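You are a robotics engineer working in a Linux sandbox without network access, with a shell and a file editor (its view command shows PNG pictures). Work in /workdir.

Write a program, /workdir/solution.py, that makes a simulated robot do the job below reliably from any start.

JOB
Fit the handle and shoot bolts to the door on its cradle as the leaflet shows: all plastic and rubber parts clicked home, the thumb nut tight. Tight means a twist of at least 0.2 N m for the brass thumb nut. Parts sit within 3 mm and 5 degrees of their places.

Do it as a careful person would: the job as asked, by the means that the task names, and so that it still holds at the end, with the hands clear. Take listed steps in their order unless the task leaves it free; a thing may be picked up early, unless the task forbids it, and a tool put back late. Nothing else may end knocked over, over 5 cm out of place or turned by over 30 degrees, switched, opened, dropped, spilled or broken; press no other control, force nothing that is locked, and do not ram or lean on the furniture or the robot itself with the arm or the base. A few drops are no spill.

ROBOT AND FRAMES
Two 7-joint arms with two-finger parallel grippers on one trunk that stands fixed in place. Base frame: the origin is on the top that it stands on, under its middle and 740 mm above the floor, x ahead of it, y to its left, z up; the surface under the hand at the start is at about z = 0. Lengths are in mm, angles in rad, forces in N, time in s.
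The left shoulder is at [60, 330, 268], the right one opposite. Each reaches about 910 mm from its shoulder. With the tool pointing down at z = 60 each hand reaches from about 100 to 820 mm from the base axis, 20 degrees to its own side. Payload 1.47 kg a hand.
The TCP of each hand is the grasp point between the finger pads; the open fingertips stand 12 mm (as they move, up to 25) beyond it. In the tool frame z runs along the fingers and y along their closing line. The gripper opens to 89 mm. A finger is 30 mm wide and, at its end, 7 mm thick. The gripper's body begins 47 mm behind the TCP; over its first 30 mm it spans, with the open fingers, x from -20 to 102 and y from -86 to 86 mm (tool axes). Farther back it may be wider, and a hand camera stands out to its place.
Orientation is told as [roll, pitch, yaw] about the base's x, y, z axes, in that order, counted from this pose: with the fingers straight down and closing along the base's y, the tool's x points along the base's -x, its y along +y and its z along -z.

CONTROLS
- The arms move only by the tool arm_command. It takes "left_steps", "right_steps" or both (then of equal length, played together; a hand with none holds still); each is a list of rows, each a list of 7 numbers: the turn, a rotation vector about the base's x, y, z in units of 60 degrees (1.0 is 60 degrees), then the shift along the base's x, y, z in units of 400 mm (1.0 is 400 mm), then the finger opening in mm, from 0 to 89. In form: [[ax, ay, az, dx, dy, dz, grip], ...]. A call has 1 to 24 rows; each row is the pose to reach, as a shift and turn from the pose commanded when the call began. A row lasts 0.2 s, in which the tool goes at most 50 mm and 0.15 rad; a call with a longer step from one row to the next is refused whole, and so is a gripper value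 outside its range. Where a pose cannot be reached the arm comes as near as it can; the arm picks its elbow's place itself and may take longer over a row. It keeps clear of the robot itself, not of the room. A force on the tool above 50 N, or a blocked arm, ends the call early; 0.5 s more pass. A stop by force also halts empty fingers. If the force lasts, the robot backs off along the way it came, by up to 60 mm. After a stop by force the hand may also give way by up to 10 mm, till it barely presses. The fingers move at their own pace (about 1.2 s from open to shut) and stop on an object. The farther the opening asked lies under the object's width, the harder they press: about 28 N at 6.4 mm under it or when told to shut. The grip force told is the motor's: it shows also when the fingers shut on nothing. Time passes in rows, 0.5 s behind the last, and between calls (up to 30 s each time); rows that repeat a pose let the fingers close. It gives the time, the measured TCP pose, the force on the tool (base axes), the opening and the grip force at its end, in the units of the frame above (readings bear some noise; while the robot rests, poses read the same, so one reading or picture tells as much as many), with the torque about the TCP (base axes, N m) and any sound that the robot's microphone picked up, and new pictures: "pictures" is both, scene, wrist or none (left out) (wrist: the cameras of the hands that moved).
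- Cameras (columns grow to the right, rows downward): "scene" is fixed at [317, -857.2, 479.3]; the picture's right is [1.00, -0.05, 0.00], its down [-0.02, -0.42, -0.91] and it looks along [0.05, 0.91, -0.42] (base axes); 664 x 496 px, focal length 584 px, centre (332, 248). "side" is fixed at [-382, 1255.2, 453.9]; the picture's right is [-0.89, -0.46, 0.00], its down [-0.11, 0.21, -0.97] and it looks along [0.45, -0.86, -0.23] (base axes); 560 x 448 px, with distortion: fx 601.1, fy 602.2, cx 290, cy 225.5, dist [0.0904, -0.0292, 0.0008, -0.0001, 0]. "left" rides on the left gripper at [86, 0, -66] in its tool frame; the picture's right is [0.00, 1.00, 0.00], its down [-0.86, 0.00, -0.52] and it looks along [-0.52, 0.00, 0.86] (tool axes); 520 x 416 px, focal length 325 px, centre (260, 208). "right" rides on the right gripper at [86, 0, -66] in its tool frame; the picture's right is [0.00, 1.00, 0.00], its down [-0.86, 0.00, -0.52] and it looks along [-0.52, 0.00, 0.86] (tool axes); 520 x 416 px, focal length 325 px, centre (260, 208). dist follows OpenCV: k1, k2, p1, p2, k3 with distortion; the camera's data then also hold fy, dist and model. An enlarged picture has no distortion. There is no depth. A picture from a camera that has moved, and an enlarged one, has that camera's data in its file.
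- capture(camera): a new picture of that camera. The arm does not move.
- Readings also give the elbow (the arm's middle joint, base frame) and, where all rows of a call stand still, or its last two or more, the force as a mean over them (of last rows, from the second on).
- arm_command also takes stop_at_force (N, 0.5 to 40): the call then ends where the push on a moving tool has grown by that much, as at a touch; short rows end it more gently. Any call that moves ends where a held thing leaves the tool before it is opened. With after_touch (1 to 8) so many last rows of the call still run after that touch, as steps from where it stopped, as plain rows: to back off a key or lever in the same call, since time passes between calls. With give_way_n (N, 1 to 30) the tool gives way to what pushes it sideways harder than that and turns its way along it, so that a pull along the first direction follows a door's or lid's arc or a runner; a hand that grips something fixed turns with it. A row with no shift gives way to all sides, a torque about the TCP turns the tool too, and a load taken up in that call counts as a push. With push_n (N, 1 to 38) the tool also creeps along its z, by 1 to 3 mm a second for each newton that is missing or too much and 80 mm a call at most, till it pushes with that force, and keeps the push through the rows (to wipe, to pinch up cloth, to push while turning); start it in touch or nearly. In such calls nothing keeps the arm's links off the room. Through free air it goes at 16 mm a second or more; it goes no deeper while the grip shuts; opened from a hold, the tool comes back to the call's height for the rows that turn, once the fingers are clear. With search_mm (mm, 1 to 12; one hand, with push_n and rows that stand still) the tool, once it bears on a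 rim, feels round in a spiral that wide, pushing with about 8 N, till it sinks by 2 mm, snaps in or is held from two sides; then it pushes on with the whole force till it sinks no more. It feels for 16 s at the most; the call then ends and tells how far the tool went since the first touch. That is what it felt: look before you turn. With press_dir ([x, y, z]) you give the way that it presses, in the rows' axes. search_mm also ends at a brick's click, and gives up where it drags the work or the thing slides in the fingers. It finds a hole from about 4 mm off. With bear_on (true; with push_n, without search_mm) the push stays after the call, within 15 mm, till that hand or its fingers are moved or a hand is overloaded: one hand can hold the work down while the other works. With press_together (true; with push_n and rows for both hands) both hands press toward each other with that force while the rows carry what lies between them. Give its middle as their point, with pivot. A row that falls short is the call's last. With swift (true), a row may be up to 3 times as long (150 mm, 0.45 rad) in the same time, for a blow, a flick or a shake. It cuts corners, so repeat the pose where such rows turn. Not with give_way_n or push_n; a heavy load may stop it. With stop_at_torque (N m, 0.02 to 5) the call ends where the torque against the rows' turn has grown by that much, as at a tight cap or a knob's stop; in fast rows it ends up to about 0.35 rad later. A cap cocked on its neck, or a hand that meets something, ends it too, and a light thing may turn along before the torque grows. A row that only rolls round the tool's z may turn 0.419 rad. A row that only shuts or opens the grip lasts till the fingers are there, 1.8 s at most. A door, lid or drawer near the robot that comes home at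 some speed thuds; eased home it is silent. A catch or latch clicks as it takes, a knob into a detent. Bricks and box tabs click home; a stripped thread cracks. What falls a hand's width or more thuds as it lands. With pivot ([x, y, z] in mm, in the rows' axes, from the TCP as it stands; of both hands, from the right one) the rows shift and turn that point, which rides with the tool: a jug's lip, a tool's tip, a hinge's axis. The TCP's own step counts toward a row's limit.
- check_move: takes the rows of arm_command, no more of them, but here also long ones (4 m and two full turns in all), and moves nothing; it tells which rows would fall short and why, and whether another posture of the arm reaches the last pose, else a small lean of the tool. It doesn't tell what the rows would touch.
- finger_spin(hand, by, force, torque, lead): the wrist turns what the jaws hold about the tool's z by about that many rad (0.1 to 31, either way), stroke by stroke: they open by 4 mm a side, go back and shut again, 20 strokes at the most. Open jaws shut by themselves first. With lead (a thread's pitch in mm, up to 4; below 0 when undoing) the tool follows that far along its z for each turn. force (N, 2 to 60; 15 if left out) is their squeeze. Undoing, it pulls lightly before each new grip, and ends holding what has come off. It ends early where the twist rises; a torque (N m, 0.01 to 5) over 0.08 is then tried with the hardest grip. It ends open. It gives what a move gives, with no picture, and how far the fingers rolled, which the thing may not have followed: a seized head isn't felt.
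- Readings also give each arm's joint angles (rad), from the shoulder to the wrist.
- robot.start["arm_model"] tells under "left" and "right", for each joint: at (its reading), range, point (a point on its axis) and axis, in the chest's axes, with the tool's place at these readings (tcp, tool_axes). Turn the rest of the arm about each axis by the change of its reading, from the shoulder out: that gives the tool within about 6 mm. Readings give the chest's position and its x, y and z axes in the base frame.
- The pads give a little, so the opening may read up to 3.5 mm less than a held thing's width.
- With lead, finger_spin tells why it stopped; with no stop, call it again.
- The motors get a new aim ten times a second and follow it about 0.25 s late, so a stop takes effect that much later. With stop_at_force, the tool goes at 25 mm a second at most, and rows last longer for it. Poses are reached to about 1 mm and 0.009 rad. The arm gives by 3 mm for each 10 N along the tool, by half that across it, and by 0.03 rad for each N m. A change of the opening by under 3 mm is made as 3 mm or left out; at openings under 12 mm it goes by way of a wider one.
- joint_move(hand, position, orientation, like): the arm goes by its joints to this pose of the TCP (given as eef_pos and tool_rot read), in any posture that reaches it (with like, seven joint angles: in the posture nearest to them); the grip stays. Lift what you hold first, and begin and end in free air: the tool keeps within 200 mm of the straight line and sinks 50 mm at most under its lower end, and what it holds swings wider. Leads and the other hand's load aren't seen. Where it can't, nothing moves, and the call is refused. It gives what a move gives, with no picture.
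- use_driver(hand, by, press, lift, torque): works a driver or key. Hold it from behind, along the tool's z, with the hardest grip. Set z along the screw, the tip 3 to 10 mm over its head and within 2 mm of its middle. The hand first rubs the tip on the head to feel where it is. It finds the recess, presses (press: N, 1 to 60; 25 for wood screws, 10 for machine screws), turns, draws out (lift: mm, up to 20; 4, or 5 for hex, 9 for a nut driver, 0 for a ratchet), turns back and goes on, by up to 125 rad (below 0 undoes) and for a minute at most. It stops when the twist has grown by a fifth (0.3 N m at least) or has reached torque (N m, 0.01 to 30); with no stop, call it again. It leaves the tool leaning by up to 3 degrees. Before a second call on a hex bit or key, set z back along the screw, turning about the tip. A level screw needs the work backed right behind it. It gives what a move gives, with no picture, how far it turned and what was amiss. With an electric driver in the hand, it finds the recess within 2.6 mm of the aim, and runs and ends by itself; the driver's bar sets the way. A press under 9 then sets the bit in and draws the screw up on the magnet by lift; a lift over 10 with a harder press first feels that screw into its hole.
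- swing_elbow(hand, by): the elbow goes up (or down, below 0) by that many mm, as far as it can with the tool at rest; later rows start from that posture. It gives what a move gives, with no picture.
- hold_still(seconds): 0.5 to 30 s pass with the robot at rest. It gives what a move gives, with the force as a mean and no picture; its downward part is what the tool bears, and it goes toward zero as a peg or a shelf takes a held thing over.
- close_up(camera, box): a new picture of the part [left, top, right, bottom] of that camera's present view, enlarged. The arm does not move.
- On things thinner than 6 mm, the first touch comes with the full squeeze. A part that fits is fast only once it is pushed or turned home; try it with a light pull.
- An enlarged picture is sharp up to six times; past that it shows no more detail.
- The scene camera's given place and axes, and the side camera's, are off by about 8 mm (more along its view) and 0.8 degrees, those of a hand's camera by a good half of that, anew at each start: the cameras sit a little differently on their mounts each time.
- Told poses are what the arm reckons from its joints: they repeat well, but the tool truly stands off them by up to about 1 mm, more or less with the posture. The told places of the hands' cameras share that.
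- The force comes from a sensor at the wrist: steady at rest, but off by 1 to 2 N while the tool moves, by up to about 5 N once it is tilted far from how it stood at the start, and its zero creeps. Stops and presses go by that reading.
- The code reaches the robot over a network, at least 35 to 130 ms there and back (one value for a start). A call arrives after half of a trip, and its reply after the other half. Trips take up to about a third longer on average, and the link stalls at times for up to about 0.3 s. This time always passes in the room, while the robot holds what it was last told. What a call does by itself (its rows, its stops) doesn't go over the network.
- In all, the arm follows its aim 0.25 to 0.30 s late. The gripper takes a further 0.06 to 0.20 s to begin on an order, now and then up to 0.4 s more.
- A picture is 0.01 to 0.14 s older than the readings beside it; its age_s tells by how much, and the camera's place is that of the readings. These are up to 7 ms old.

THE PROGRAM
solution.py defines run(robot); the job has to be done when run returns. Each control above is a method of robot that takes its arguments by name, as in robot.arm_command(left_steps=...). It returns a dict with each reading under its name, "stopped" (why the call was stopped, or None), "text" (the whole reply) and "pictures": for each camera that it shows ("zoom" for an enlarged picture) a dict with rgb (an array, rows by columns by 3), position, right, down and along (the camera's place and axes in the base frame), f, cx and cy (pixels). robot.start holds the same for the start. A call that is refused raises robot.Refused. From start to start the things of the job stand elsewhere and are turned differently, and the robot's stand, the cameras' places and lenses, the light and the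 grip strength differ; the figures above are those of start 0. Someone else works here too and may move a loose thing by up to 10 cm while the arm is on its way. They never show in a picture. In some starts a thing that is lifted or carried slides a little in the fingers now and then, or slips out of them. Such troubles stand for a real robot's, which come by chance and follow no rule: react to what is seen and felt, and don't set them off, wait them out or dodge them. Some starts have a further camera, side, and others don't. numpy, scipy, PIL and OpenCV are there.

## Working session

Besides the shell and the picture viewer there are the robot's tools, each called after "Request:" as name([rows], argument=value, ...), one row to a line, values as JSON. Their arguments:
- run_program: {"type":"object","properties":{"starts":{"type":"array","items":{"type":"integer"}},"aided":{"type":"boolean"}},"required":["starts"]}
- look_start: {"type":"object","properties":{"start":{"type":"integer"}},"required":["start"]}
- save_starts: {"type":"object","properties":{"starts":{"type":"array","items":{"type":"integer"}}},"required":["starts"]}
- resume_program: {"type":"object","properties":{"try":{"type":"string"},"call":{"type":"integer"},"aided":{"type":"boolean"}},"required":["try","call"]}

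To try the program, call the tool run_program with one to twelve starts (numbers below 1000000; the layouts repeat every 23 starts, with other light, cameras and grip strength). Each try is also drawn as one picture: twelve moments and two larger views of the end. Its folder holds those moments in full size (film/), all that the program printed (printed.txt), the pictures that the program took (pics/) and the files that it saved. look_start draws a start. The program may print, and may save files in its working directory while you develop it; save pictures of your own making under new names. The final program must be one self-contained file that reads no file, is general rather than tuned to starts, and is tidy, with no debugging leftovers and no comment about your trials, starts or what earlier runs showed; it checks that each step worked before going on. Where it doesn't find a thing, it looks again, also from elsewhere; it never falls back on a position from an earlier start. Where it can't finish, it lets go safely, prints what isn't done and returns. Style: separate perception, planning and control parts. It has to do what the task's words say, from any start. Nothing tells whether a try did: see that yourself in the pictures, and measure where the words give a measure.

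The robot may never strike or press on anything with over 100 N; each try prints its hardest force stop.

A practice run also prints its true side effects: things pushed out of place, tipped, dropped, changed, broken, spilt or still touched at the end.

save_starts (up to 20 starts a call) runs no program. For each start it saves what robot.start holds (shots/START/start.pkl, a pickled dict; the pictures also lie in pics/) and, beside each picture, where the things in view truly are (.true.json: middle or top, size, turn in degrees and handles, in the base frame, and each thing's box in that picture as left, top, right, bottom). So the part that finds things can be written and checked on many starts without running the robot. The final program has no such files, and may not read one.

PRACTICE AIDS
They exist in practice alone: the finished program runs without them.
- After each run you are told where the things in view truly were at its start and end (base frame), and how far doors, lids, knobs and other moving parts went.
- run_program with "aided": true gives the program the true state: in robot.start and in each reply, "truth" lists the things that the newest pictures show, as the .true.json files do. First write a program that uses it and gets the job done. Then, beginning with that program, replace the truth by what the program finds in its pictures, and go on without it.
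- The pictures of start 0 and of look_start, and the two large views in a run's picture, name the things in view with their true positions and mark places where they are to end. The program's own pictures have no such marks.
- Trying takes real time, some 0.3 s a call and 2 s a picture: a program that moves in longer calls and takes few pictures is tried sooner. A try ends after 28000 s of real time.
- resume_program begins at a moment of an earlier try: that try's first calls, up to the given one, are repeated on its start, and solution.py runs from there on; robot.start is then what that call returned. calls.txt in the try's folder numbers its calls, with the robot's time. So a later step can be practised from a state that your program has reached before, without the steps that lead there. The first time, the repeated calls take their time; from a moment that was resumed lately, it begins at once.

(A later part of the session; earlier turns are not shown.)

```bash
cd /workdir && sed -n 1,340p src/70_job.py
```

```text
# ======================================================================================
# The job
# ======================================================================================

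class Stuck(Exception):
    """A step cannot be finished."""


class Worker:
    """Looks around the bench and moves parts on it."""

    def __init__(self, robot):
        self.rig, self.bench = Rig(robot), Bench()
        self.hands = self.rig.hands
        self.failed = []  # hands and tool poses that led to trouble
        self.board_moved = False
        self.load = None  # the hand, the part, its pose in the tool frame and its width

    def planner(self, *without):
        return Planner(self.bench, self.hands, without, self.failed)

    def others(self, part, *more):
        return self.bench.solids([part, *more]).near(part.middle, part.kind.radius + 150)

    # ---------------------------------------------------------------- getting about

    def go(self, hand, target, alone=True):
        """Takes a hand to a pose in free air, with the other one out of its way."""
        if alone:
            self.park(self.hands[1 - hand.side])
        if self.load and self.load[0] is hand:
            _, part, held, _ = self.load
            way = self.planner(part).way(hand, target, apply(held, part.shape.points[::4]))
        else:
            way = self.planner().way(hand, target)
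        if way is None:
            raise Trouble(f"there is no free way for the {hand.name} hand")
        hand.follow(*way)

    def park(self, hand):
        if not hand.parked:
            self.go(hand, self.planner().parking(hand), alone=False)
            hand.parked = True

    def face(self, point, reach, pitch, part=None, hands=None, **wishes):
        """Brings a camera to where it sees a point from so far off, and gives its hand."""
        for _ in range(3):
            choice = self.planner(part).viewpoint(hands or self.hands, np.array(point, float), reach, pitch, **wishes)
            if choice is None:
                break
            try:
                self.go(*choice)
                return choice[0]
            except Trouble:
                self.failed.append(choice)
        raise Trouble(f"no camera can be brought to see {np.round(point)}")

    # ---------------------------------------------------------------- looking

    def sweep(self, points, height, heading=0.0):
        """Views straight down on some points, as far as they can be reached."""
        views = []
        for point in points:
            try:
                hand = self.face(point, height, 0.55, heading=heading)
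                views.append(hand.overview())
            except Trouble as trouble:
                print(trouble)
        return views

    def calibrate(self, hand, door):
        """Finds how the hand's camera sits, from views of the door from several sides. Gives the door's pose."""
        for _ in range(3):
            middle, sightings, views = door[:3, 3] * (1, 1, 0), [], []
            towards = (hand.kinematics.shoulder - middle) * (1, 1, 0)
            point = middle + unit(towards) * np.clip(np.linalg.norm(towards) - 550, 0, 110)
            while len(sightings) < 4 and len(views) < 6:
                views.append(self.face(point, 330, 0.25, hands=[hand], unlike=views).look(point, 600))
                found = find_door(views[-1], middle, 130, 130)
                if found.score > 0.38 and found.seen > 150:
                    sightings.append((views[-1], found.pose))
            if len(sightings) >= 3:
                hand.correction, door, spread = mount_correction(sightings)
                if spread < 1.6:
                    return door
        raise Stuck(f"the {hand.name} camera could not be calibrated")

    def explore(self):
        """Finds the door, calibrates the cameras on it, and maps the bench around it."""
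        bench = self.bench
        for hand in self.hands:
            self.park(hand)
        views = []
        for y, heading in ((-150, 0), (200, 0), (-500, 0), (0, PI), (-350, PI), (450, 0), (-750, 0)):
            views += self.sweep([(350, y, 0)], 520, heading)
            found = find_door(views[-1], (440, y, 0), 200, 400) if views else Fit(None, 0, 0)
            if found.score > 0.38 and found.seen > 200:
                break
        else:
            raise Stuck("the door was not found")
        door = found.pose
        for hand in self.hands[::-1]:
            hand.jaws(0)
            door = self.calibrate(hand, door)
            own = [y for y in door[1, 3] + np.array([50, -210, -470, 310]) if (y > 40) == (hand.side == 0)]
            views += self.sweep([(330, y, 0) for y in own if abs(y - views[0].eye[1]) > 60], 520)
        for view in views:
            view.pose = view.told @ min(self.hands, key=lambda hand: hand.name != view.camera).correction
        bench.door = bench.add(DOOR, door)
        for attempt in range(3):
            found = find_flat(CRADLE, views, (280, door[1, 3], 0), 110, 150, (-0.05, 0, 0.05), bench.door.solids)
            if found.score > 0.3:
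                break
            views += self.sweep([(250, door[1, 3] + 200 * attempt - 100, 0)], 420, PI)
        else:
            raise Stuck("the cradle was not found")
        bench.cradle = bench.add(CRADLE, found.pose)
        bench.find_fixtures(views)
        bench.scan(views, KINDS)

    def see_board(self):
        """Looks again where the kit board lies, if it may have been dragged."""
        board, moved, self.board_moved = self.bench.board, self.board_moved, False
        if moved:
            views = self.sweep([board.middle], 340)
            yaws = yaw_of(board.pose) + np.array([-0.06, 0, 0.06])
            found = find_flat(BOARD, views, board.middle, 24, 24, yaws, self.bench.solids([board]), cell=2.0)
            if found.score > 0.3:
                board.pose = found.pose

    def searches(self, kind):
        """Looks for a kind of part in ever more thorough ways, pausing after each."""
        x, y, _ = self.bench.cradle.pose[:3, 3]
        for height, heading, xs, ys, thorough in (
                (520, PI, [350], (40, -220, -480, 300), False),
                (280, 0, [x], (-110, 110), True),
                (360, PI / 2, [170, 480], (-450, -230, -10, 210, 400), True),
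                (360, -PI / 2, [120, 340, 560], (-520, -310, -100, 110, 320), True)):
            for point in itertools.product(xs, np.add(ys, y), [0]):
                self.bench.scan(self.sweep([point], height, heading), [kind], thorough)
                yield

    def inspect(self, part):
        """Looks at a part from close by and notes its pose; tells whether it is there."""
        kind, middle, others = part.kind, part.middle, self.others(part)
        reach, width, radius = 190 + kind.radius, 2 * kind.radius + 60, min(kind.radius, 25)
        headings = [wrap(yaw_of(part.pose) + PI / 2, PI) + a for a in (0, PI)] if kind is BOLT else [None, None]
        hand = self.face(middle, reach, 0.25, part, radius=radius, heading=headings[0])
        views = [hand.look(middle, width)]
        found = pose_from_one(kind, part.pose, views[0], others)
        doubtful = part.failures or (kind is BOLT and middle[2] > CRADLE_TOP)
        if doubtful or found.score * outline_share(kind, found.pose, views[0], others) < 0.5:
            hints = [found.pose, part.pose] if found.score > 0.45 else [part.pose, found.pose]
            hand = self.face(middle, reach, 0.1, part, radius=radius, unlike=views, heading=headings[1])
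            views.append(hand.look(middle, width))
            found = pose_from_two(kind, hints, views, others)
            share = np.mean([outline_share(kind, found.pose, view, others) for view in views])
            if found.score * max(share, 0.55) < 0.3 or share < 0.22 or found.seen < 70:
                self.bench.dismiss(part)
                self.bench.scan([hand.overview()], [kind])
                return False
        part.pose, part.views, part.score = found.pose, views, 1.0
        self.bench.drop_doubles(part)
        return True

    def find(self, kind, near):
        """A loose part of a kind, seen from close by. One that is near a point comes first."""
        searches = self.searches(kind)
        for _ in range(60):
            parts = self.bench.loose([kind])
            if parts:
                part = min(parts, key=lambda p: (np.linalg.norm(p.middle - near) > 30, p.failures // 2, not p.views))
                if part.views or self.inspect(part):
                    return part
            elif next(searches, "none left") == "none left":
                break
        raise Stuck(f"no {kind.name} was found")

    # ---------------------------------------------------------------- handling

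    def check_load(self):
        hand, part, held, width = self.load
        part.pose = hand.pose @ held
        if not hand.holds(width):
            raise Trouble(f"the fingers don't hold the {part.kind.name} as they should")

    def pick(self, part, grip):
        """Takes a part and lifts it a little. Tells False if a light pull shows that it is fast."""
        hand, kind = grip.hand, part.kind
        self.go(hand, shifted(grip.tool, HEADROOM * Z))
        hand.jaws(grip.opening)
        view, part.views = hand.look(part.middle, 2 * kind.radius + 40), []
        found = fit(kind.shape, grip.part, [view], RESTING, (4, 2, 1, 0.5), self.others(part))
        if found.score < 0.35 or kind.misfit(found.pose, grip.part) > 4:
            raise Trouble(f"the {kind.name} is not where it was seen")
        held = inverse(grip.tool) @ grip.part
        tool = found.pose @ inverse(held)
        closing = tool[:3, 1]
        if abs(closing[2]) > 0.15:
            hand.move(shifted(tool, 15 * unit(Z - closing[2] * closing)), stride=5, stop_at_force=5)
        hand.move(tool, stride=5, stop_at_force=5)
        if distance(hand.pose, tool) > 2.5:
            raise Trouble(f"the fingers met something on their way to the {kind.name}")
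        hand.jaws(0)
        if not hand.holds(grip.width):
            hand.jaws(grip.opening)
            raise Trouble(f"the fingers did not shut on the {kind.name} as they should")
        offset = apply(inverse(hand.pose), tool[:3, 3]) * (1, 0, 1)
        self.load = hand, part, shifted(held, offset), grip.width
        if self.bench.door.solids.clearance(part.middle[None])[0] < 40 and part.middle[2] > CRADLE_TOP:
            for _ in range(3):
                hand.move(shifted(tool, 9 * Z), stride=2, stop_at_force=4)
                if hand.pose[2, 3] > tool[2, 3] + 4:
                    break
            else:
                self.let_go(grip.opening)
                return False
        hand.rise(30)
        self.check_load()
        return True

    def let_go(self, opening):
        hand, part, held, _ = self.load
        part.pose, self.load = hand.pose @ held, None
        hand.jaws(opening)
        hand.rise(HEADROOM)

    def hover(self, grip, berths):
        """Carries the load over its berth and looks how it sits in the fingers.

        Where it has slid, another way to place it is planned. Gives the grip and the view.
        """
        hand, part, held, width = self.load
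        planner = self.planner(part)
        for _ in range(4):
            below = planner.coarse.room_at([grip.part], part.shape.points[::4])[0, 0]
            self.go(hand, shifted(grip.tool, (max(-below, 0) + 24) * Z))
            self.check_load()
            view = hand.look((part.middle + apply(grip.part, part.kind.middle)) / 2, 2 * part.kind.radius + 70)
            found = pose_in_hand(part.kind, part.pose, hand.pose, view)
            slid = part.kind.misfit(found.pose, part.pose) > part.kind.tolerance
            held = inverse(hand.pose) @ found.pose
            self.load = hand, part, held, width
            self.check_load()
            if not slid:
                return grip, view
            grip = (planner.placement(hand, part.kind, held, width, [grip.berth, *berths])
                    or planner.placement_aside(hand, part, held, width))
            if grip is None:
                break
        raise Trouble(f"the {part.kind.name} has slid in the fingers")

    def seat_in_sight(self, part, seat, anchor, views):
        """A part's seat as some views show it. A shoot bolt's tip is aimed at its notch in the door's wall."""
        seen = seat_as_seen(seat, anchor, views, self.others(part, anchor) + part.solids)
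        if part.kind is not BOLT:
            return seen
        door = self.bench.door
        notch = seat_as_seen(seat @ at(180), door, views, self.others(part, door) + part.solids)
        return pose(align(seen[:3, 0], (notch - seen)[:3, 3]) @ seen[:3, :3], seen[:3, 3])

    def lower(self, hand, target, grip):
        """Lowers the load till it is home or nearly. Where it catches, the hand yields, then feels for the hole."""
        bottom = target[2, 3] - min(grip.berth.release + 1, grip.room - 0.3)
        hand.move(shifted(target, (hand.pose[2, 3] - target[2, 3]) * Z), rest=1)
        hand.move(shifted(target, (bottom - target[2, 3]) * Z), stride=4.5, stop_at_force=3)
        for push in ({"push_n": 6, "give_way_n": 1.5}, *[{"push_n": 8, "search_mm": 3}] * 3):
            height = hand.pose[2, 3] - target[2, 3]
            if height < 1.6 or grip.berth.anchor is None or distance(hand.pose, shifted(target, height * Z)) > 6:
                break
            self.board_moved |= grip.berth.anchor is self.bench.board
            hand.bear_down(4, **push)
            hand.change_push(-max(hand.force[2], 0))
            self.check_load()
            if hand.pose[2, 3] > target[2, 3] + 1.6:
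                hand.move(shifted(hand.pose, (bottom - hand.pose[2, 3]) * Z), stride=4.5, stop_at_force=3)
        return hand.pose[2, 3] < target[2, 3] + 1.6 or grip.berth.anchor is None

    def place(self, grip, berths=()):
        """Puts the load down at a berth, lets go and looks whether it is there."""
        hand, part = self.load[:2]
        for _ in range(2):
            grip, view = self.hover(grip, berths)
            berth, seat = grip.berth, grip.part
            if berth.anchor:
                seat = self.seat_in_sight(part, seat, berth.anchor, [view])
            held = self.load[2]
            if not part.kind.folds:
                seat = pose(align((grip.tool @ held)[:3, 2], seat[:3, 2]) @ (grip.tool @ held)[:3, :3], seat[:3, 3])
            if self.lower(hand, seat @ inverse(held), grip):
                break
            hand.rise(25)
        else:
            raise Trouble(f"the {part.kind.name} did not go into its place")
        self.let_go(grip.opening)
        lying = shifted(seat, (berth.perch - berth.release) * Z)
        view = hand.look(apply(lying, part.kind.middle), 2 * part.kind.radius + 50)
        found = fit(part.shape, lying, [view], (0.02, 0.02, 0.1, 2, 2, 0.5), (2.5, 1.2, 0.6), self.others(part))
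        part.pose, part.failures = lying, 0
        if found.score > 0.42 and part.kind.misfit(found.pose, lying) < 5:
            part.pose, part.views = found.pose, [view] * (part.kind is not BOLT)

    def carry(self, part, goals=None):
        """Takes a part one stage towards one of the goals, or aside. Tells False if it proves to be fast."""
        self.see_board()
        planner = self.planner(part)
        _, first, second = planner.journey(part, goals)
        if first is None:
            part.failures += 1
            self.make_room(part, goals)
            return True
        grip = first
        try:
            if not self.pick(part, first):
                return False
            grip = second
            self.place(second, planner.stands(part.kind))
        except Trouble:
            self.failed.append((grip.hand, grip.tool))
            part.failures += 1
            self.recover(grip.hand)
            raise
        return True

    def recover(self, hand):
        """Frees a hand after trouble, setting down what it holds on a free spot."""
        hand.rise(30)
        if not self.load:
            return
        _, part, held, _ = self.load
        part.pose = hand.pose @ held
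        if hand.gap < 1.5:
            self.load = None
            part.pose = shifted(part.pose, (self.others(part).level_under(part.middle) + 8 - part.middle[2]) * Z)
            return
        grip = self.planner(part).placement_aside(hand, part, held, hand.gap + 2)
        try:
            if grip:
                self.go(hand, shifted(grip.tool, 40 * Z))
        except Trouble as trouble:
```

```bash
cd /workdir && sed -n 341,700p src/70_job.py
```

```text
            print(trouble)
        hand.move(shifted(hand.pose, -hand.pose[2, 3] * Z), stride=5, stop_at_force=3)
        self.let_go(min(hand.gap + 12, 89))

    def shove(self, part):
        """Pushes a part to where it lies more freely; tells whether there was a way to."""
        choice = self.planner(part).shove(part)
        if choice is None:
            return False
        hand, tool, shift = choice
        try:
            self.go(hand, shifted(tool, HEADROOM * Z))
            hand.jaws(0)
            hand.reach(tool, stride=5, stop_at_force=5)
            hand.move(shifted(tool, shift + 3 * unit(shift)), stride=5, stop_at_force=6)
            part.pose = shifted(part.pose, (hand.pose - tool)[:3, 3] * (1, 1, 0))
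            hand.move(shifted(hand.pose, -3 * unit(shift)))
        except Trouble:
            self.failed.append((hand, tool))
            raise
        finally:
            part.views = []
            hand.rise(HEADROOM)
        return True

    def make_room(self, part, goals):
        """Helps a part that can't be taken: by moving aside a loose part near it or its goal, or by pushing it."""
        if part.failures == 1:
            part.views = []
            return
        places = np.array([part.middle] + [apply(goal.pose, part.kind.middle) for goal in goals or ()])
        spans = {other: np.linalg.norm(places - other.middle, axis=1).min() - other.kind.radius
                 for other in self.bench.loose() if other is not part and other.failures < 2}
        other = min(spans, key=spans.get, default=None)
        near = other is not None and spans[other] < 70
        if near and (other.views or self.inspect(other)):
            if self.planner(other).journey(other)[1]:
                self.carry(other)
                other.failures += 1
                return
            other.failures += 2
        if not self.shove(part) and not (near and self.shove(other)):
            part.views = []
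            raise Trouble(f"no way was found to take the {part.kind.name}")


class Fitter(Worker):
    """Does the leaflet's steps."""

    CARE = 10.0

    def attempts(self, count, what):
        for _ in range(count):
            yield
        raise Stuck(f"{what} failed again and again")

    def seat(self, x, y, z, release, anchor, perch=0.0, yaw=0.0):
        """A berth given in the frame of the door."""
        return Berth(self.bench.door.pose @ at(x, y, z, yaw), release, self.CARE, anchor, perch)

    def seat_under(self, part, berth):
        """A berth's pose as the views of a part show it, if they show the part at home or perched there."""
        kind = part.kind
        if np.linalg.norm(part.middle - apply(berth.pose, kind.middle)) > 15:
            return None
        seat = self.seat_in_sight(part, berth.pose, berth.anchor, part.views)
        sight = part.middle - part.views[0].eye  # a single view doesn't tell how far off the part is
        for height in (0, berth.perch):
            rise = np.clip(apply(seat, kind.middle)[2] + height - part.middle[2], -2.5, 2.5) * (len(part.views) == 1)
            if kind.misfit(shifted(part.pose, rise * sight / sight[2]), shifted(seat, height * Z)) < kind.tolerance:
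                return seat
        return None

    def fit_part(self, kind, berth, fasten=None):
        """Brings a part to its seat and makes it fast there."""
        tries, fast = 0, False
        for _ in self.attempts(24, f"fitting a {kind.name}"):
            try:
                part = self.find(kind, apply(berth.pose, kind.middle))
                seat = self.seat_under(part, berth)
                if seat is None or tries >= 2:
                    self.rig.clicked, tries = False, 0
                    fast = not self.carry(part, [berth]) and seat is not None
                    if not fast:
                        continue
                tries += 1
                if fasten is None or fasten(part, berth._replace(pose=seat)) or (fast and kind is not NUT):
                    break
                part.views = []
            except Trouble as trouble:
                print(trouble)
        part.loose = False
        part.pose = part.pose if kind is CRANK else kind.twin(seat, part.pose)

    def bring_tips(self, part, point, gap, opening, leans):
        """Brings the fingertips over a point of a seated part. Gives the hand and the pose that touches it."""
        choice = self.planner(part).touch(point, gap, opening - gap, leans)
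        if choice is None:
            raise Trouble(f"the fingers can't get at the {part.kind.name}")
        hand, tool = choice
        try:
            self.go(hand, shifted(tool, HEADROOM * Z))
        except Trouble:
            self.failed.append(choice)
            raise
        hand.jaws(opening)
        return choice

    def press(self, part, berth):
        """Presses a part home with the fingertips; tells whether it clicked."""
        point = apply(berth.pose, part.shape.solids.corners[:, 2].max() * Z)
        gap = 15.0 if part.kind is BUSH else 0.0
        hand, tool = self.bring_tips(part, point, gap, gap, np.radians((0,) if gap else (0, 8, -8, 16, -16)))
        hand.move(shifted(tool, (berth.perch + 3.5) * Z), stride=5, stop_at_force=5)
        if distance(hand.pose, tool) < berth.perch + 6:
            hand.bear_down(8, push_n=37, give_way_n=2)
            if not self.rig.clicked:
                hand.change_push(43 - max(hand.force[2], 35))
            hand.change_push(-max(hand.force[2], 0))
        hand.rise(HEADROOM)
        if not self.rig.clicked:
            self.failed.append((hand, tool))
        return self.rig.clicked

    def tighten(self, nut, berth):
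        """Runs the nut down the stud; tells whether it then resists a twist of over 0.2 N m."""
        lowest = berth.pose[2, 3] + 4
        hand, tool = self.bring_tips(nut, np.r_[nut.pose[:2, 3], max(nut.pose[2, 3] + 4, lowest)], 24.8, 38.0, [0.0])
        hand.reach(tool, stride=5, stop_at_force=5)
        twist = 0.0
        for _ in range(7):
            reply = self.rig.call("finger_spin", hand=hand.name, by=31, force=20, torque=0.27, lead=1)
            hand.opening = hand.gap
            hand.move(shifted(hand.pose, max(lowest + fingertip(24.8) - hand.pose[2, 3], 0) * Z))
            if reply["stopped"] and "twist" in reply["stopped"]:
                twist = self.try_twist(hand)
                if twist > 0.215:
                    break
        hand.rise(60)
        view = hand.look(apply(berth.pose, NUT.middle), 70)
        seat = seat_as_seen(berth.pose, self.bench.fitted(CRANK)[0], [view], self.others(nut, *self.bench.fitted(CRANK)))
        found = fit(NUT.shape, seat, [view], (0.01, 0.01, 0.01, 0.3, 0.3, 4), (4, 2, 1, 0.5), self.others(nut))
        nut.pose = found.pose
        print(f"the thumb nut resists {twist:.2f} N m, {found.pose[2, 3] - seat[2, 3]:.1f} mm above its seat")
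        return twist > 0.215 and found.pose[2, 3] - seat[2, 3] < 2.5

    def try_twist(self, hand):
        """Turns the nut on with the hardest grip, and gives the largest twist that it resisted."""
        opening, twists = hand.opening, []
        hand.jaws(0)
        rest = hand.twist
        for _ in range(4):
            self.rig.play({hand: [hand.pose @ at(yaw=0.012 * k) for k in (1, 2, 2)]})
            twists.append(abs(hand.twist - rest))
            if twists[-1] > 0.25:
                break
        hand.jaws(opening)
        return max(twists)

    # ---------------------------------------------------------------- the door

    def clear_cradle(self):
        """Moves aside the loose parts that lie on the cradle or in the door, or close to where the door is held."""
        bench = self.bench
        bench.scan(self.sweep([bench.cradle.pose[:3, 3]], 400), SMALL_KINDS)
        for _ in self.attempts(20, "clearing the cradle"):
            parts = [part for part in bench.loose() for thing in (bench.cradle, bench.door)
                     if np.all(np.abs(apply(inverse(thing.pose), part.middle)[:2]) < (76, 196))]
            if not parts:
                return
            try:
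                if parts[0].views or self.inspect(parts[0]):
                    self.carry(parts[0])
            except Trouble as trouble:
                print(trouble)

    def see_door(self):
        """The door's pose, from above its last known place."""
        bench, door = self.bench, self.bench.door
        others = bench.solids([door])
        for heading in (0, PI, PI / 2):
            views = self.sweep([door.pose[:3, 3]], 420, heading)
            poses = [door.pose, bench.cradle.pose @ at(z=CRADLE_TOP)]
            poses += [find_door(view, door.pose[:3, 3], 130, 130).pose for view in views]
            found = best_fit(DOOR, poses, views, (0.05, 0.05, 0.05, 6, 6, 3), (6, 3, 1.5, 0.8), others)
            if found.score > 0.36 and found.seen > 200:
                return found.pose
        raise Stuck("the door is lost from sight")

    def move_both(self, grips, door, **options):
        return self.rig.move({hand: door @ grip for hand, grip in grips.items()}, **options)

    def set_jaws(self, opening):
        for hand in self.hands:
            hand.opening = opening
        self.rig.play({hand: [hand.pose] for hand in self.hands})

    def holds_door(self):
        return all(0.7 < hand.gap < 5 for hand in self.hands)

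    def carry_door(self, seat):
        """Lifts the door with both hands and lowers it over the spindle."""
        door = self.bench.door
        grips = self.planner(door).door_grips(door.pose, seat)
        if grips is None:
            raise Trouble("no way was found to hold the door")
        order = sorted(self.hands, key=lambda hand: hand.parked)
        for hand in order:
            self.go(hand, shifted(door.pose @ grips[hand], 60 * Z), alone=False)
        self.set_jaws(18)
        targets = {}
        for hand in self.hands:
            found = fit(DOOR, door.pose, [hand.look(apply(hand.pose, (0, 0, 70)), 300)],
                        (0.003, 0.003, 0.01, 3, 3, 0.5), (4, 2, 1, 0.5), self.bench.solids([door]))
            if found.score < 0.3 or distance(found.pose @ grips[hand], door.pose @ grips[hand]) > 5:
                raise Trouble("the door is not where it was seen")
            targets[hand] = shifted(door.pose @ grips[hand], (found.pose @ grips[hand] - door.pose @ grips[hand])[:3, 3])
        try:
            if self.rig.move(targets, stride=5, stop_at_force=6):
                raise Trouble("the fingers met something on their way to the door")
            self.set_jaws(0)
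            grips = {hand: inverse(door.pose) @ hand.pose for hand in self.hands}
            for waypoint in (shifted(door.pose, 12 * Z), shifted(door.pose, (112 - door.pose[2, 3]) * Z),
                             shifted(seat, 60 * Z)):
                if not self.holds_door() or self.move_both(grips, waypoint, stride=25):
                    raise Trouble("the door is not held as it should be")
                door.pose = waypoint
            views = [hand.look(apply(hand.pose, (0, 0, 30)), 300) for hand in self.hands]
            found = fit(DOOR, door.pose, views, (0.02, 0.02, 0.02, 3, 3, 3), (6, 3, 1.5, 0.8))
            if found.score > 0.35 and np.abs(apply(found.pose, DOOR.points) - apply(door.pose, DOOR.points)).max() > 2.5:
                grips = {hand: inverse(found.pose) @ hand.pose for hand in self.hands}
                self.move_both(grips, door.pose, stride=10)
            for _ in range(2):
                self.move_both(grips, shifted(seat, -1.0 * Z), stride=4.5, stop_at_force=8)
            door.pose = seat
        except Trouble:
            if any(hand.gap < 5 for hand in self.hands):
                self.rig.move({hand: shifted(hand.pose, (30 - hand.pose[2, 3]) * Z) for hand in self.hands},
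                              stride=5, stop_at_force=6)
            raise
        finally:
            self.set_jaws(18)
            self.rig.move({hand: shifted(hand.pose, 70 * Z) for hand in self.hands}, stride=30)

    def lay_door(self):
        door, seat = self.bench.door, self.bench.cradle.pose @ at(z=CRADLE_TOP)
        self.clear_cradle()
        for _ in self.attempts(6, "laying the door on the cradle"):
            door.pose = self.see_door()
            if np.abs(apply(door.pose, DOOR.points) - apply(seat, DOOR.points)).max() < 3.5:
                door.pose = seat
                return
            try:
                self.carry_door(seat)
            except Trouble as trouble:
                print(trouble)

    # ---------------------------------------------------------------- the steps

    def steps(self):
        """The leaflet's steps in their order, each with what does it."""
        bench = self.bench

        def last(kind):
            return bench.fitted(kind)[-1]

        def pin(side):
            x, y, _ = apply(inverse(bench.door.pose) @ CRANK.twin(last(CRANK).pose, bench.door.pose), (20 * side, 0, 0))
            return x, y

        def handle():
            seat = bench.cradle.pose @ at(SPINDLE_X, 0, CRADLE_FLOOR, -PI / 2)
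            self.clear_cradle()
            self.fit_part(HANDLE, Berth(seat, 0.5, self.CARE, bench.cradle))

        def bolt(side):
            x, y = pin(side)
            yaw = np.arctan2(-180 * side - y, SPINDLE_X + 20 * side - x)
            self.fit_part(BOLT, self.seat(x, y, BOSS_TOP, 4, last(CRANK), yaw=yaw))

        def lay(kind, z, release, anchor):
            self.fit_part(kind, self.seat(*hub, z, release, anchor))

        def click(kind, place, z, anchor):
            self.fit_part(kind, self.seat(*place, z, 2.5, anchor, perch=1.7), self.press)

        def nut():
            self.fit_part(NUT, self.seat(*hub, 33, 6.5, last(WASHER), perch=6), self.tighten)

        hub = (SPINDLE_X, 0)
        yield "look at the bench", self.explore
        yield "put the handle into its nest", handle
        yield "lay the door on the cradle", self.lay_door
        yield "click the bush home", lambda: click(BUSH, hub, 6, last(HANDLE))
        yield "put the crank on the spindle", lambda: lay(CRANK, 14, 0.5, last(HANDLE))
        for side in (-1, 1):
            yield "put a shoot bolt on its pin", lambda side=side: bolt(side)
        for side in (-1, 1):
            yield "click a clip home", lambda side=side: click(CLIP, pin(side), 22, last(CRANK))
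        for boss in GUIDE_BOSSES:
            yield "click a bolt guide home", lambda boss=boss: click(GUIDE, boss, BOSS_TOP, bench.door)
        yield "put the washer on", lambda: lay(WASHER, 30, 1, last(CRANK))
        yield "tighten the thumb nut", nut
        for boss in BUFFER_BOSSES:
            yield "click a buffer home", lambda boss=boss: click(BUFFER, boss, 12, bench.door)

    def work(self):
        """Does the steps; gives those that are not done."""
        steps = list(self.steps())
        try:
            while steps:
                steps[0][1]()
                print("done:", steps.pop(0)[0])
        except (Stuck, Trouble) as trouble:
            print(trouble)
        for hand in self.hands:
            try:
                if self.load and self.load[0] is hand:
                    self.recover(hand)
                self.park(hand)
            except Trouble as trouble:
                print(trouble)
        return [name for name, _ in steps]


def run(robot):
    undone = Fitter(robot).work()
    print("NOT DONE: " + "; ".join(undone) if undone else "All steps are done.")
```

```bash
cd /workdir && cat dev/trace.py dev/record.py dev/build.py dev/v.py dev/show.py dev/sim.py dev/why.py dev/ed.py; cat /tmp/s1.txt /tmp/s2.txt
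```

```text
VERBOSE=True
def _fmt(v):
    if isinstance(v,Fit): return 'Fit(%s s%.2f n%d)'%(_fmt(v.pose),v.score,v.seen)
    if isinstance(v,Grip): return 'Grip(%s %s w%.0f/%.0f room%.1f hold%s -> %s)'%(v.hand.name[0],_fmt(v.tool),v.width,v.opening,v.room,apply(inverse(v.part)@v.tool,fingertip(v.width)*Z).round(1).tolist(),_fmt(v.part))
    if isinstance(v,np.ndarray) and v.shape==(4,4): return '[%.1f %.1f %.1f y%.1f t%.1f]'%(*v[:3,3],np.degrees(yaw_of(v)),np.degrees(angle(v[:3,2],Z)))
    if isinstance(v,np.ndarray): return str(v.round(1).tolist())
    if isinstance(v,Thing): return '%s@%s'%(v.kind.name if v.kind else 'thing',_fmt(v.pose))
    if isinstance(v,(Kind,Hand)): return v.name
    if isinstance(v,float): return '%.2f'%v
    if isinstance(v,Berth): return 'B'+_fmt(v.pose)
    if isinstance(v,(tuple,list)): return '('+' '.join(_fmt(x) for x in v[:4])+')'
    if isinstance(v,(View,Solids,Shape,Planner,dict)): return '.'
    return str(v)
_depth=[0]; _pics=[0]
def _draw(view,shape,T,others,tag):
    im=np.clip(view.rgb,0,255).astype(np.uint8).copy()
    P,t=edges_in_sight(shape,T,view,others)
    for u in view.project(P): cv2.circle(im,tuple(int(v) for v in u*16),10,(0,255,0),-1,cv2.LINE_AA,4)
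    _pics[0]+=1; name='f%03d_%s'%(_pics[0],tag); cv2.imwrite(name+'.jpg',im[...,::-1]); return name
def _wrapf(name,getargs):
    f=globals()[name]
    def g(*a,**k):
        _depth[0]+=1
        try: r=f(*a,**k)
        finally: _depth[0]-=1
        if _depth[0]==0 or name=='fit' and _depth[0]==100:
            shape,T,views,others=getargs(*a,**k); tag=''
            if isinstance(r,Fit):
                tag=' '.join(_draw(v,shape,r.pose,others,name) for v in views[:2])
                kinds=[q for q in KINDS if q.shape is shape]
                if kinds: tag+=' share '+_fmt([outline_share(kinds[0],r.pose,v,others) for v in views[:2]])+' misfit %.1f'%kinds[0].misfit(r.pose,T)
            print('  >',name,_fmt(T),'=',_fmt(r),tag)
        return r
    globals()[name]=g
_wrapf('fit',lambda shape,T,views,slack,reaches=None,others=None,axes=None:(shape,T,views,others))
_wrapf('best_fit',lambda shape,poses,views,slack,reaches,others=None:(shape,poses[0] if poses else np.eye(4),views,others))
_wrapf('pose_from_one',lambda kind,hint,view,others:(kind.shape,hint,[view],others))
_wrapf('pose_from_two',lambda kind,hints,views,others:(kind.shape,hints[0],views,others))
_wrapf('pose_in_hand',lambda kind,T,tool,view:(kind.shape,T,[view],None))
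_wrapf('find_door',lambda view,c,a,b:(DOOR,at(*c),[view],None))
def _wrapm(cls,name,quiet=False,after=None):
    f=getattr(cls,name)
    def g(self,*a,**k):
        t=_tm.process_time()
        if not quiet: print('==',name,*map(_fmt,a))
        _depth[0]+=quiet
        try: r=f(self,*a,**k)
        finally: _depth[0]-=quiet
        if r is not None and not quiet or name in('journey','placement','touch','shove'): print('  <',name,_fmt(r),'%.1fs'%(_tm.process_time()-t))
        if after: after(self,_tm.process_time()-t)
        return r
    setattr(cls,name,g)
def _show(b,t): print('  scan %.1fs:'%t,'; '.join('%s%s %.2f %s t%.0f'%('' if p in b.loose() else '?',p.kind.name,p.score,p.middle.round().astype(int).tolist(),np.degrees(angle(p.pose[:3,2],Z))) for p in b.things if p.kind and p.loose))
_wrapm(Bench,'scan',True,_show)
for _n in('journey','placement','touch','shove'): _wrapm(Planner,_n,True)
for _n in('calibrate','inspect','pick','place','recover','make_room','shove','lower'): _wrapm(Worker,_n)
for _n in('fit_part','seat_under','press','tighten','try_twist','carry_door','clear_cradle'): _wrapm(Fitter,_n)
_mc=mount_correction
def mount_correction(s):
    r=_mc(s); print('  mount',np.degrees(turn_vector(r[0][:3,:3])),r[0][:3,3],_fmt(r[1]),'spread %.2f'%r[2]); return r
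_sas=seat_as_seen
def seat_as_seen(seat,*a):
    r=_sas(seat,*a); print('  seat shift',(r-seat)[:3,3]); return r
import pickle as _pk, time as _tm, traceback as _tb
def _j(v): return ','.join(map(str,v))
class _Rec:
    def __init__(s,r):
        s.r=r; s.Refused=r.Refused; s.start=dict(r.start); s.n=0; s.f=open('log.pkl','wb'); s.t0=_tm.time(); s.now=s.start.get('time',0)
        s.put(('start',None,s.start))
    def put(s,e):
        n,kw,r=e
        if isinstance(r,dict):
            r=dict(r); r['pictures']={k:dict(p,rgb=cv2.imencode('.png',p['rgb'],[cv2.IMWRITE_PNG_COMPRESSION,1])[1]) for k,p in (r.get('pictures') or {}).items()}
        _pk.dump((n,kw,r),s.f); s.f.flush()
    def __getattr__(s,name):
        def call(**kw):
            s.n+=1
            try: r=getattr(s.r,name)(**kw)
            except s.r.Refused as ex:
                s.put((name,kw,str(ex))); print('#%d'%s.n,name,'REFUSED',ex); raise
            s.put((name,kw,dict(r))); s.now=r.get('time',s.now)
            if VERBOSE and name not in('close_up','capture','check_move'):
                hs=[h for h in('left','right') if kw.get('hand')==h or h+'_steps' in kw]
                extra={k:v for k,v in r.items() if not k.startswith(('left_','right_','chest')) and 'allow a turn' not in k and not k.startswith('stopped') and k not in('text','pictures','time','stopped','truth')}
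                print('#%d t%.1f'%(s.n,r['time']),name[:5],{k:v for k,v in kw.items() if not k.endswith('_steps') and k not in('like','position','orientation','hand')} or '',*['%s %s %s F%s g%.1f/%.0f'%(h[0],_j(r[h+'_eef_pos']),_j(r[h+'_tool_rot']),_j(r[h+'_force']),r[h+'_finger_gap'],r[h+'_gripper_force']) for h in hs],(r['stopped'] or '').replace('stopped in row','STOP').replace('the force on the tool changed by as much as was asked','F').split('; the commanded')[0][:150],extra or '')
            return r
        return call
VERBOSE=globals().get('VERBOSE',True)
_run=run
def run(robot):
    global REC
    np.set_printoptions(precision=2,suppress=True,linewidth=200)
    REC=r=_Rec(robot)
    import contextlib
    with open('out.txt','w',buffering=1) as f, contextlib.redirect_stdout(f):
        try: _run(r); err=''
        except Exception: err=_tb.format_exc(); print(err)
    print(err[-900:])
    print('END calls',r.n,'sim',r.now,'real %.0f'%(_tm.time()-r.t0),'cpu %.0f'%_tm.process_time())
"""build.py [--final] [extra files...]: concatenates src/*.py (+ dev extras) into solution.py"""
import glob,sys
args=[a for a in sys.argv[1:] if not a.startswith('--')]
text=''.join(open(f).read() for f in sorted(glob.glob('/workdir/src/*.py'))).rstrip()+'\n'
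if '--final' not in sys.argv:
    for a in args+['dev/record.py']: text+='\n\n'+open('/workdir/'+a).read()
compile(text,'solution.py','exec')
open('/workdir/solution.py','w').write(text); print(len(text.splitlines()),'lines')
"""v.py RUN START [from_t] [to_t] [level]: compact log. level 0: events only, 1: + fits, 2: all"""
import sys,re,glob
run,start=int(sys.argv[1]),sys.argv[2]
t0=float(sys.argv[3]) if len(sys.argv)>3 else 0; t1=float(sys.argv[4]) if len(sys.argv)>4 else 1e9
lv=int(sys.argv[5]) if len(sys.argv)>5 else 0
t=0
for l in open(glob.glob('/workdir/runs/%03d_start%s/out.txt'%(run,start))[0]):
    l=l.rstrip()
    m=re.match(r'#\d+ t([\d.]+)',l)
    if m: t=float(m.group(1))
    if not t0<=t<=t1: continue
    l=re.sub(r",? ?'stops so far': '[^']*'",'',l).replace(' {}','')
    l=re.sub(r",? ?'hardest press of[^']*': '[^']*'",'',l).replace(' {}','').replace("'stop_at_force'",'saf').replace("'press_dir': [0, 0, -1], ",'').replace('it sank and bears again, or is held from two sides','sank').replace('bolt guide','guide'); l=re.sub(r'<bound method.*','',l); l=re.sub(r'(f\d+)_\w+',r'\1',l)
    if l.startswith('#'):
        odd='REFUSED' in l or 'heard' in l or re.search(r'g[\d.]+/\d+ +[a-zA-Z]{2}',l) and not re.search(r'STOP \d+ \(\w+ hand\): F *$',l)
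        if lv>=2 or odd or lv==1 and ('STOP' in l or 'push_n' in l): print(l[:260])
    elif l.startswith('  >') or l.startswith('  seat'):
        if lv>=1: print(re.sub(r'^(  > \w+) \[.*?\] =',r'\1',l)[:200])
    elif l.startswith('  scan'):
        if lv>=1: print(l[:900].replace('bolt guide','guide').replace('shoot bolt','bolt').replace(', ',','))
    elif l.startswith('  < route') or l.startswith('  < journey') or l.startswith('  < placement'):
        print(re.sub(r' -> \[.*?\]','',l,count=1)[:230])
    elif l.startswith('==') or l.startswith('  <'):
        if re.match(r'== (pick|place|lower|seat_under)',l) or re.match(r'  < \w+ True',l) or l.startswith('  < seat_under') : continue
        if lv>=1 or l.startswith('  <') and 'touch' not in l or re.match('== (recover|make_room)',l): print('%.0f'%t,l[:120])
    elif l.strip(): print('%.0f'%t,l[:250])
"""show.py RUN START n n n ...: sheet of overlay frames -> /tmp/a.png"""
from PIL import Image
import glob,sys
run,start=int(sys.argv[1]),sys.argv[2]
ims=[Image.open(glob.glob('/workdir/runs/%03d_start%s/f%03d_*'%(run,start,int(k)))[0]).resize((416,333)) for k in sys.argv[3:]]
c=min(len(ims),3 if len(ims)!=4 else 2); r=-(-len(ims)//c)
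s=Image.new('RGB',(416*c,333*r))
for k,i in enumerate(ims): s.paste(i,((k%c)*416,(k//c)*333))
s.save('/tmp/a.png')
"""planner on the true layouts"""
import time
from lib import *
from truth import things
NAMES={'handle':HANDLE,'crank':CRANK,'shoot bolt':BOLT,'washer':WASHER,'bush':BUSH,'clip':CLIP,'buffer':BUFFER,'guide':GUIDE,'nut':NUT}
def true_pose(t):
    k=next(v for n,v in NAMES.items() if n in t['name']); yaw,tilt=np.radians([t['yaw'],t['tilt']])
    if 5<t['tilt']<175: R=turn((yaw+PI/2)*Z)@turn(tilt*X)
    else: R=turn((yaw+(0 if k in(HANDLE,BOLT) else PI/2))*Z)@turn(tilt*X)
    T=pose(R,np.array(t['centre'])-R@k.middle)
    low=apply(T,k.shape.solids.corners)[:,2].min(); g=min((0,12,14,17,21.5),key=lambda z:abs(z-low))
    return k,shifted(T,(g-low)*Z) if abs(g-low)<1.6 else T
def mkbench(s):
    T=things(s); b=Bench(); g=lambda n:[t for t in T if n in t['name']]
    d=g('panel')[0]; w=g('washer')[0]['centre']; cy=round((w[1]+255-25)/50)*50+25
    b.door=b.add(DOOR,at(d['centre'][0]-4,d['centre'][1],0,np.radians(d['yaw']+90))); b.cradle=b.add(CRADLE,at(274.5,cy))
    b.board=b.add(BOARD,at(w[0]-90,w[1]-54)); bs=g('shoot bolt'); m=np.mean([t['centre'] for t in bs],axis=0)
    b.add(RACK,at(m[0],m[1],0,np.radians(bs[0]['yaw'])))
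    b.foreign=robot_room()+next_bench_room().placed(at(y=cy))+LEAFLET.solids.placed(at(551,cy-55))+other_kit_room().placed(at(314,cy+550))+LEAFLET.solids.placed(at(530,cy+800))
    for t in T:
        if 'panel' not in t['name']: k,P=true_pose(t); b.add(k.shape,P,k,1.0)
    class R: start=pickle.load(open('/workdir/shots/%d/start.pkl'%s,'rb'))
    return b,R
def seats(b,k):
    D=b.cradle.pose@at(z=52)
    return {HANDLE:[(D@at(-15,0,-40,-PI/2),.5)],BUSH:[(D@at(-15,0,6),2.5)],CRANK:[(D@at(-15,0,14),.5)],BOLT:[(D@at(-15-20*s,0,18.2,s*PI/2),4) for s in(1,-1)],CLIP:[(D@at(-15+20*s,0,22),2.5) for s in(1,-1)],
     GUIDE:[(D@at(x,y,18.2),2.5) for x,y in GUIDE_BOSSES],WASHER:[(D@at(-15,0,30),1)],NUT:[(D@at(-15,0,33),6.5)],BUFFER:[(D@at(x,y,12),2.5) for x,y in BUFFER_BOSSES]}[k]
def desc(g): return '%s%.0f° w%.0f/%.0f r%.1f'%(g.hand.name[0],np.degrees(angle(g.tool[:3,2],-Z)),g.width,g.opening,g.room)
def teleport(rig,hand,T):
    rig.readings=dict(rig.readings); n=hand.name
    rig.readings[n+'_eef_pos']=T[:3,3]; rig.readings[n+'_tool_rot']=Rotation.from_matrix(T[:3,:3]@TOOL_DOWN).as_euler('xyz'); rig.readings[n+'_joint angles']=hand.kinematics.solve(T)[0][0]; rig.readings[n+'_finger_gap']=30.
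def ways(rig,P,a,z):
    teleport(rig,a.hand,P.parking(a.hand)); out=''
    for g in (a,z):
        T=shifted(g.tool,55*Z); out+='' if P.way(g.hand,T) else ' NOWAY'; teleport(rig,g.hand,T)
    return out
def move(b,rig,p,goals,limit):
    k=p.kind; lines=[]; worst=0
    for hop in range(6):
        t=time.time(); P=Planner(b,rig.hands,[p]); c,a,z=P.journey(p,goals)
        if a is None:
            t=time.time(); sh=P.shove(p); print('  NO PLAN',k.name,p.middle.round(),np.degrees(angle(p.pose[:3,2],Z)).round(),'shove',sh and (sh[0].name,sh[1][:3,3].round(),round(np.degrees(angle(sh[1][:3,2],-Z))),sh[2].round()),'%.1fs'%(time.time()-t))
            if not sh: return False
            p.pose=shifted(p.pose,sh[2]); continue
        hold=inverse(a.part)@a.tool; w=ways(rig,P,a,z); done=goals is None or any(z.berth is g for g in goals); worst=max(worst,c+100*bool(w))
        lines.append('%s c%.1f %s>%s %s tip%s%s'%(p.middle.round().astype(int).tolist(),c,desc(a),desc(z),'goal' if done else '',apply(hold,fingertip(a.width)*Z).round(1).tolist(),w)); p.pose=z.berth.pose
        if done: break
    if worst>limit: print('  ',k.name,' | '.join(lines))
    return True
if __name__=='__main__':
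 limit=float(sys.argv[1])
 for s in map(int,sys.argv[2:]):
  b,R=mkbench(s); rig=Rig(R); print('START',s)
  for p in b.loose():
    if np.all(np.abs(apply(inverse(b.cradle.pose),p.middle)[:2])<(76,196)): move(b,rig,p,None,limit/2)
  for k in(HANDLE,BUSH,CRANK,BOLT,CLIP,GUIDE,WASHER,NUT,BUFFER):
    if k is BUSH:
        g=Planner(b,rig.hands,[b.door]).door_grips(b.door.pose,b.cradle.pose@at(z=52))
        if g is None or limit<1: print('   door',g and [(x[:3,3].round().tolist(),round(np.degrees(angle(x[:3,2],-Z)))) for x in g.values()])
        b.door.pose=b.cradle.pose@at(z=52)
    for (T,rel),p in zip(seats(b,k),b.loose([k])):
        move(b,rig,p,[Berth(T,rel,10,b.door)],limit*(1 if k in(GUIDE,BUFFER) else .4))
        p.pose=T; p.loose=False
from sim import *
import cv2
ims=[];names=[]
for a in sys.argv[1:]:
    s,x,y=map(int,a.split(',')); b,R=mkbench(s); rig=Rig(R)
    p=min(b.loose(),key=lambda p:np.linalg.norm(p.middle[:2]-(x,y))); k=p.kind
    b.door.pose=b.cradle.pose@at(z=52)
    P=Planner(b,rig.hands,[p]); H=holds_of(k); o=P.options(k,H,Berth(p.pose,0,0,None),False)
    c,g,z=P.journey(p)
    print(a,k.name,'picks',len(o.keys),'min %.1f'%o.costs.min() if len(o.keys) else '', 'to spot %.1f'%c, desc(g) if g else '')
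    Q=Relief(b.solids(),p.middle[:2]-110,p.middle[:2]+110,1.0,(0.1,1,2)); im=cv2.applyColorMap(np.clip(np.sqrt(Q.heights[...,0])*25,0,255).astype(np.uint8),cv2.COLORMAP_JET)[...,::-1]
    ims.append(im); names.append(a)
sheet(ims,names,6,'/tmp/a.png',(220,220),0.9)
def sub(f,a,b):
    import glob
    f=glob.glob('/workdir/src/%s*'%f)[0] if f[0].isdigit() else '/workdir/'+f
    s=open(f).read(); assert s.count(a)==1,(f,a[:80],s.count(a)); open(f,'w').write(s.replace(a,b))
def between(f,a,b,new):
    import glob
    f=glob.glob('/workdir/src/%s*'%f)[0]
    s=open(f).read(); assert s.count(a)==1,(f,a,s.count(a)); i=s.index(a); j=s.index(b,i) if b else len(s); open(f,'w').write(s[:i]+new+s[j:])
START 1
  NO PLAN bolt guide [ 339. -395.    7.] 90.0 shove None 0.6s
  NO PLAN bolt guide [ 168. -372.    7.] 90.0 shove ('right', array([ 202., -406.,   35.]), 40, array([-7.,  7.,  0.])) 1.4s
  NO PLAN bolt guide [ 161. -365.    7.] 90.0 shove None 0.5s
START 2
  NO PLAN shoot bolt [282. 262.  19.] 0.0 shove ('left', array([400., 262.,  44.]), 0, array([-20.,   0.,   0.])) 2.4s
  NO PLAN shoot bolt [262. 262.  19.] 0.0 shove None 0.4s
  NO PLAN buffer [ 577. -259.    8.] 90.0 shove ('right', array([ 540., -265.,   30.]), 40, array([ 61., -35.,   0.])) 1.2s
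START 6
  NO PLAN crank [124. 235.   8.] 0.0 shove ('left', array([ 97., 204.,  30.]), 40, array([19.,  5.,  0.])) 3.6s
  NO PLAN crank [143. 240.   8.] 0.0 shove None 0.6s
   shoot bolt [315, 317, 19] c4.9 r0° w12/28 r7.9>r0° w12/21 r1.9 goal tip[62.0, 0.0, -2.1] NOWAY
  NO PLAN bolt guide [175. -91.  10.] 180.0 shove ('right', array([176., -54.,  30.]), 20, array([-10., -39.,   0.])) 2.2s
  NO PLAN bolt guide [ 165. -130.   10.] 180.0 shove ('left', array([ 174., -165.,   27.]), 0, array([-18.,  68.,   0.])) 1.9s
  NO PLAN bolt guide [147. -62.  10.] 180.0 shove None 0.2s
  NO PLAN bolt guide [ 224. -452.    7.] 90.0 shove None 0.2s
START 7
START 10
   crank [86, -60, 8] c11.5 l18° w18/34 r6.3>l18° w18/27 r7.3  tip[4.1, -0.0, 10.3] | [532, -4, 8] c2.0 r10° w18/34 r5.8>r10° w18/27 r7.1 goal tip[0.3, 0.0, 8.0]
  NO PLAN bolt guide [ 589. -652.    7.] 90.0 shove ('right', array([ 620., -668.,   30.]), 20, array([-90.,   0.,   0.])) 0.4s
  NO PLAN bolt guide [ 246. -587.   10.] 180.0 shove ('right', array([ 282., -596.,   38.]), 20, array([-100.,    0.,    0.])) 0.3s
START 12
  NO PLAN bolt guide [154. 114.   7.] 90.0 shove ('left', array([163.,  82.,  30.]), 20, array([-15.,  26.,   0.])) 2.1s
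  NO PLAN bolt guide [139. 140.   7.] 90.0 shove None 0.2s
  NO PLAN buffer [121. -20.   8.] 90.0 shove ('left', array([114., -49.,  30.]), 20, array([5., 9., 0.])) 2.6s
START 13
  NO PLAN clip [ 156. -236.    7.] 90.0 shove ('right', array([ 162., -208.,   30.]), 40, array([-7., -7.,  0.])) 0.7s
  NO PLAN clip [ 149. -243.    7.] 90.0 shove None 0.1s
  NO PLAN bolt guide [ 597. -409.    7.] 90.0 shove None 0.2s
START 15
  NO PLAN clip [ 603. -114.    6.] 0.0 shove None 0.1s
  NO PLAN bolt guide [85. -2.  7.] 90.0 shove None 0.1s
START 16
   bush [252, -599, 10] c12.2 r9° w26/33 r3.2>r35° w26/35 r1.4 goal tip[-0.0, 5.5, 6.6]
START 17
  NO PLAN clip [ 293. -101.    6.] 0.0 shove None 2.7s
```

```bash
cd /workdir/dev && timeout 500 python -u why.py 1,339,-395 1,168,-372 2,282,262 2,577,-259 6,124,235 6,175,-91 6,224,-452 12,154,114 13,156,-236 13,597,-409 15,603,-114 15,85,-2 17,293,-101 10,589,-652 10,246,-587 12,121,-20
```

```text
1,339,-395 bolt guide picks 0  to spot inf 
1,168,-372 bolt guide picks 0  to spot inf 
2,282,262 shoot bolt picks 0  to spot inf 
2,577,-259 buffer picks 0  to spot inf 
6,124,235 crank picks 0  to spot inf 
6,175,-91 bolt guide picks 308 min 0.5 to spot 3.8 l0° w38/54 r1.4
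6,224,-452 bolt guide picks 546 min 0.2 to spot 2.2 r18° w38/54 r1.7
12,154,114 bolt guide picks 0  to spot inf 
13,156,-236 clip picks 0  to spot inf 
13,597,-409 bolt guide picks 0  to spot inf 
15,603,-114 clip picks 0  to spot inf 
15,85,-2 bolt guide picks 0  to spot inf 
17,293,-101 clip picks 0  to spot inf 
10,589,-652 bolt guide picks 0  to spot inf 
10,246,-587 bolt guide picks 0  to spot inf 
12,121,-20 buffer picks 0  to spot inf 
```

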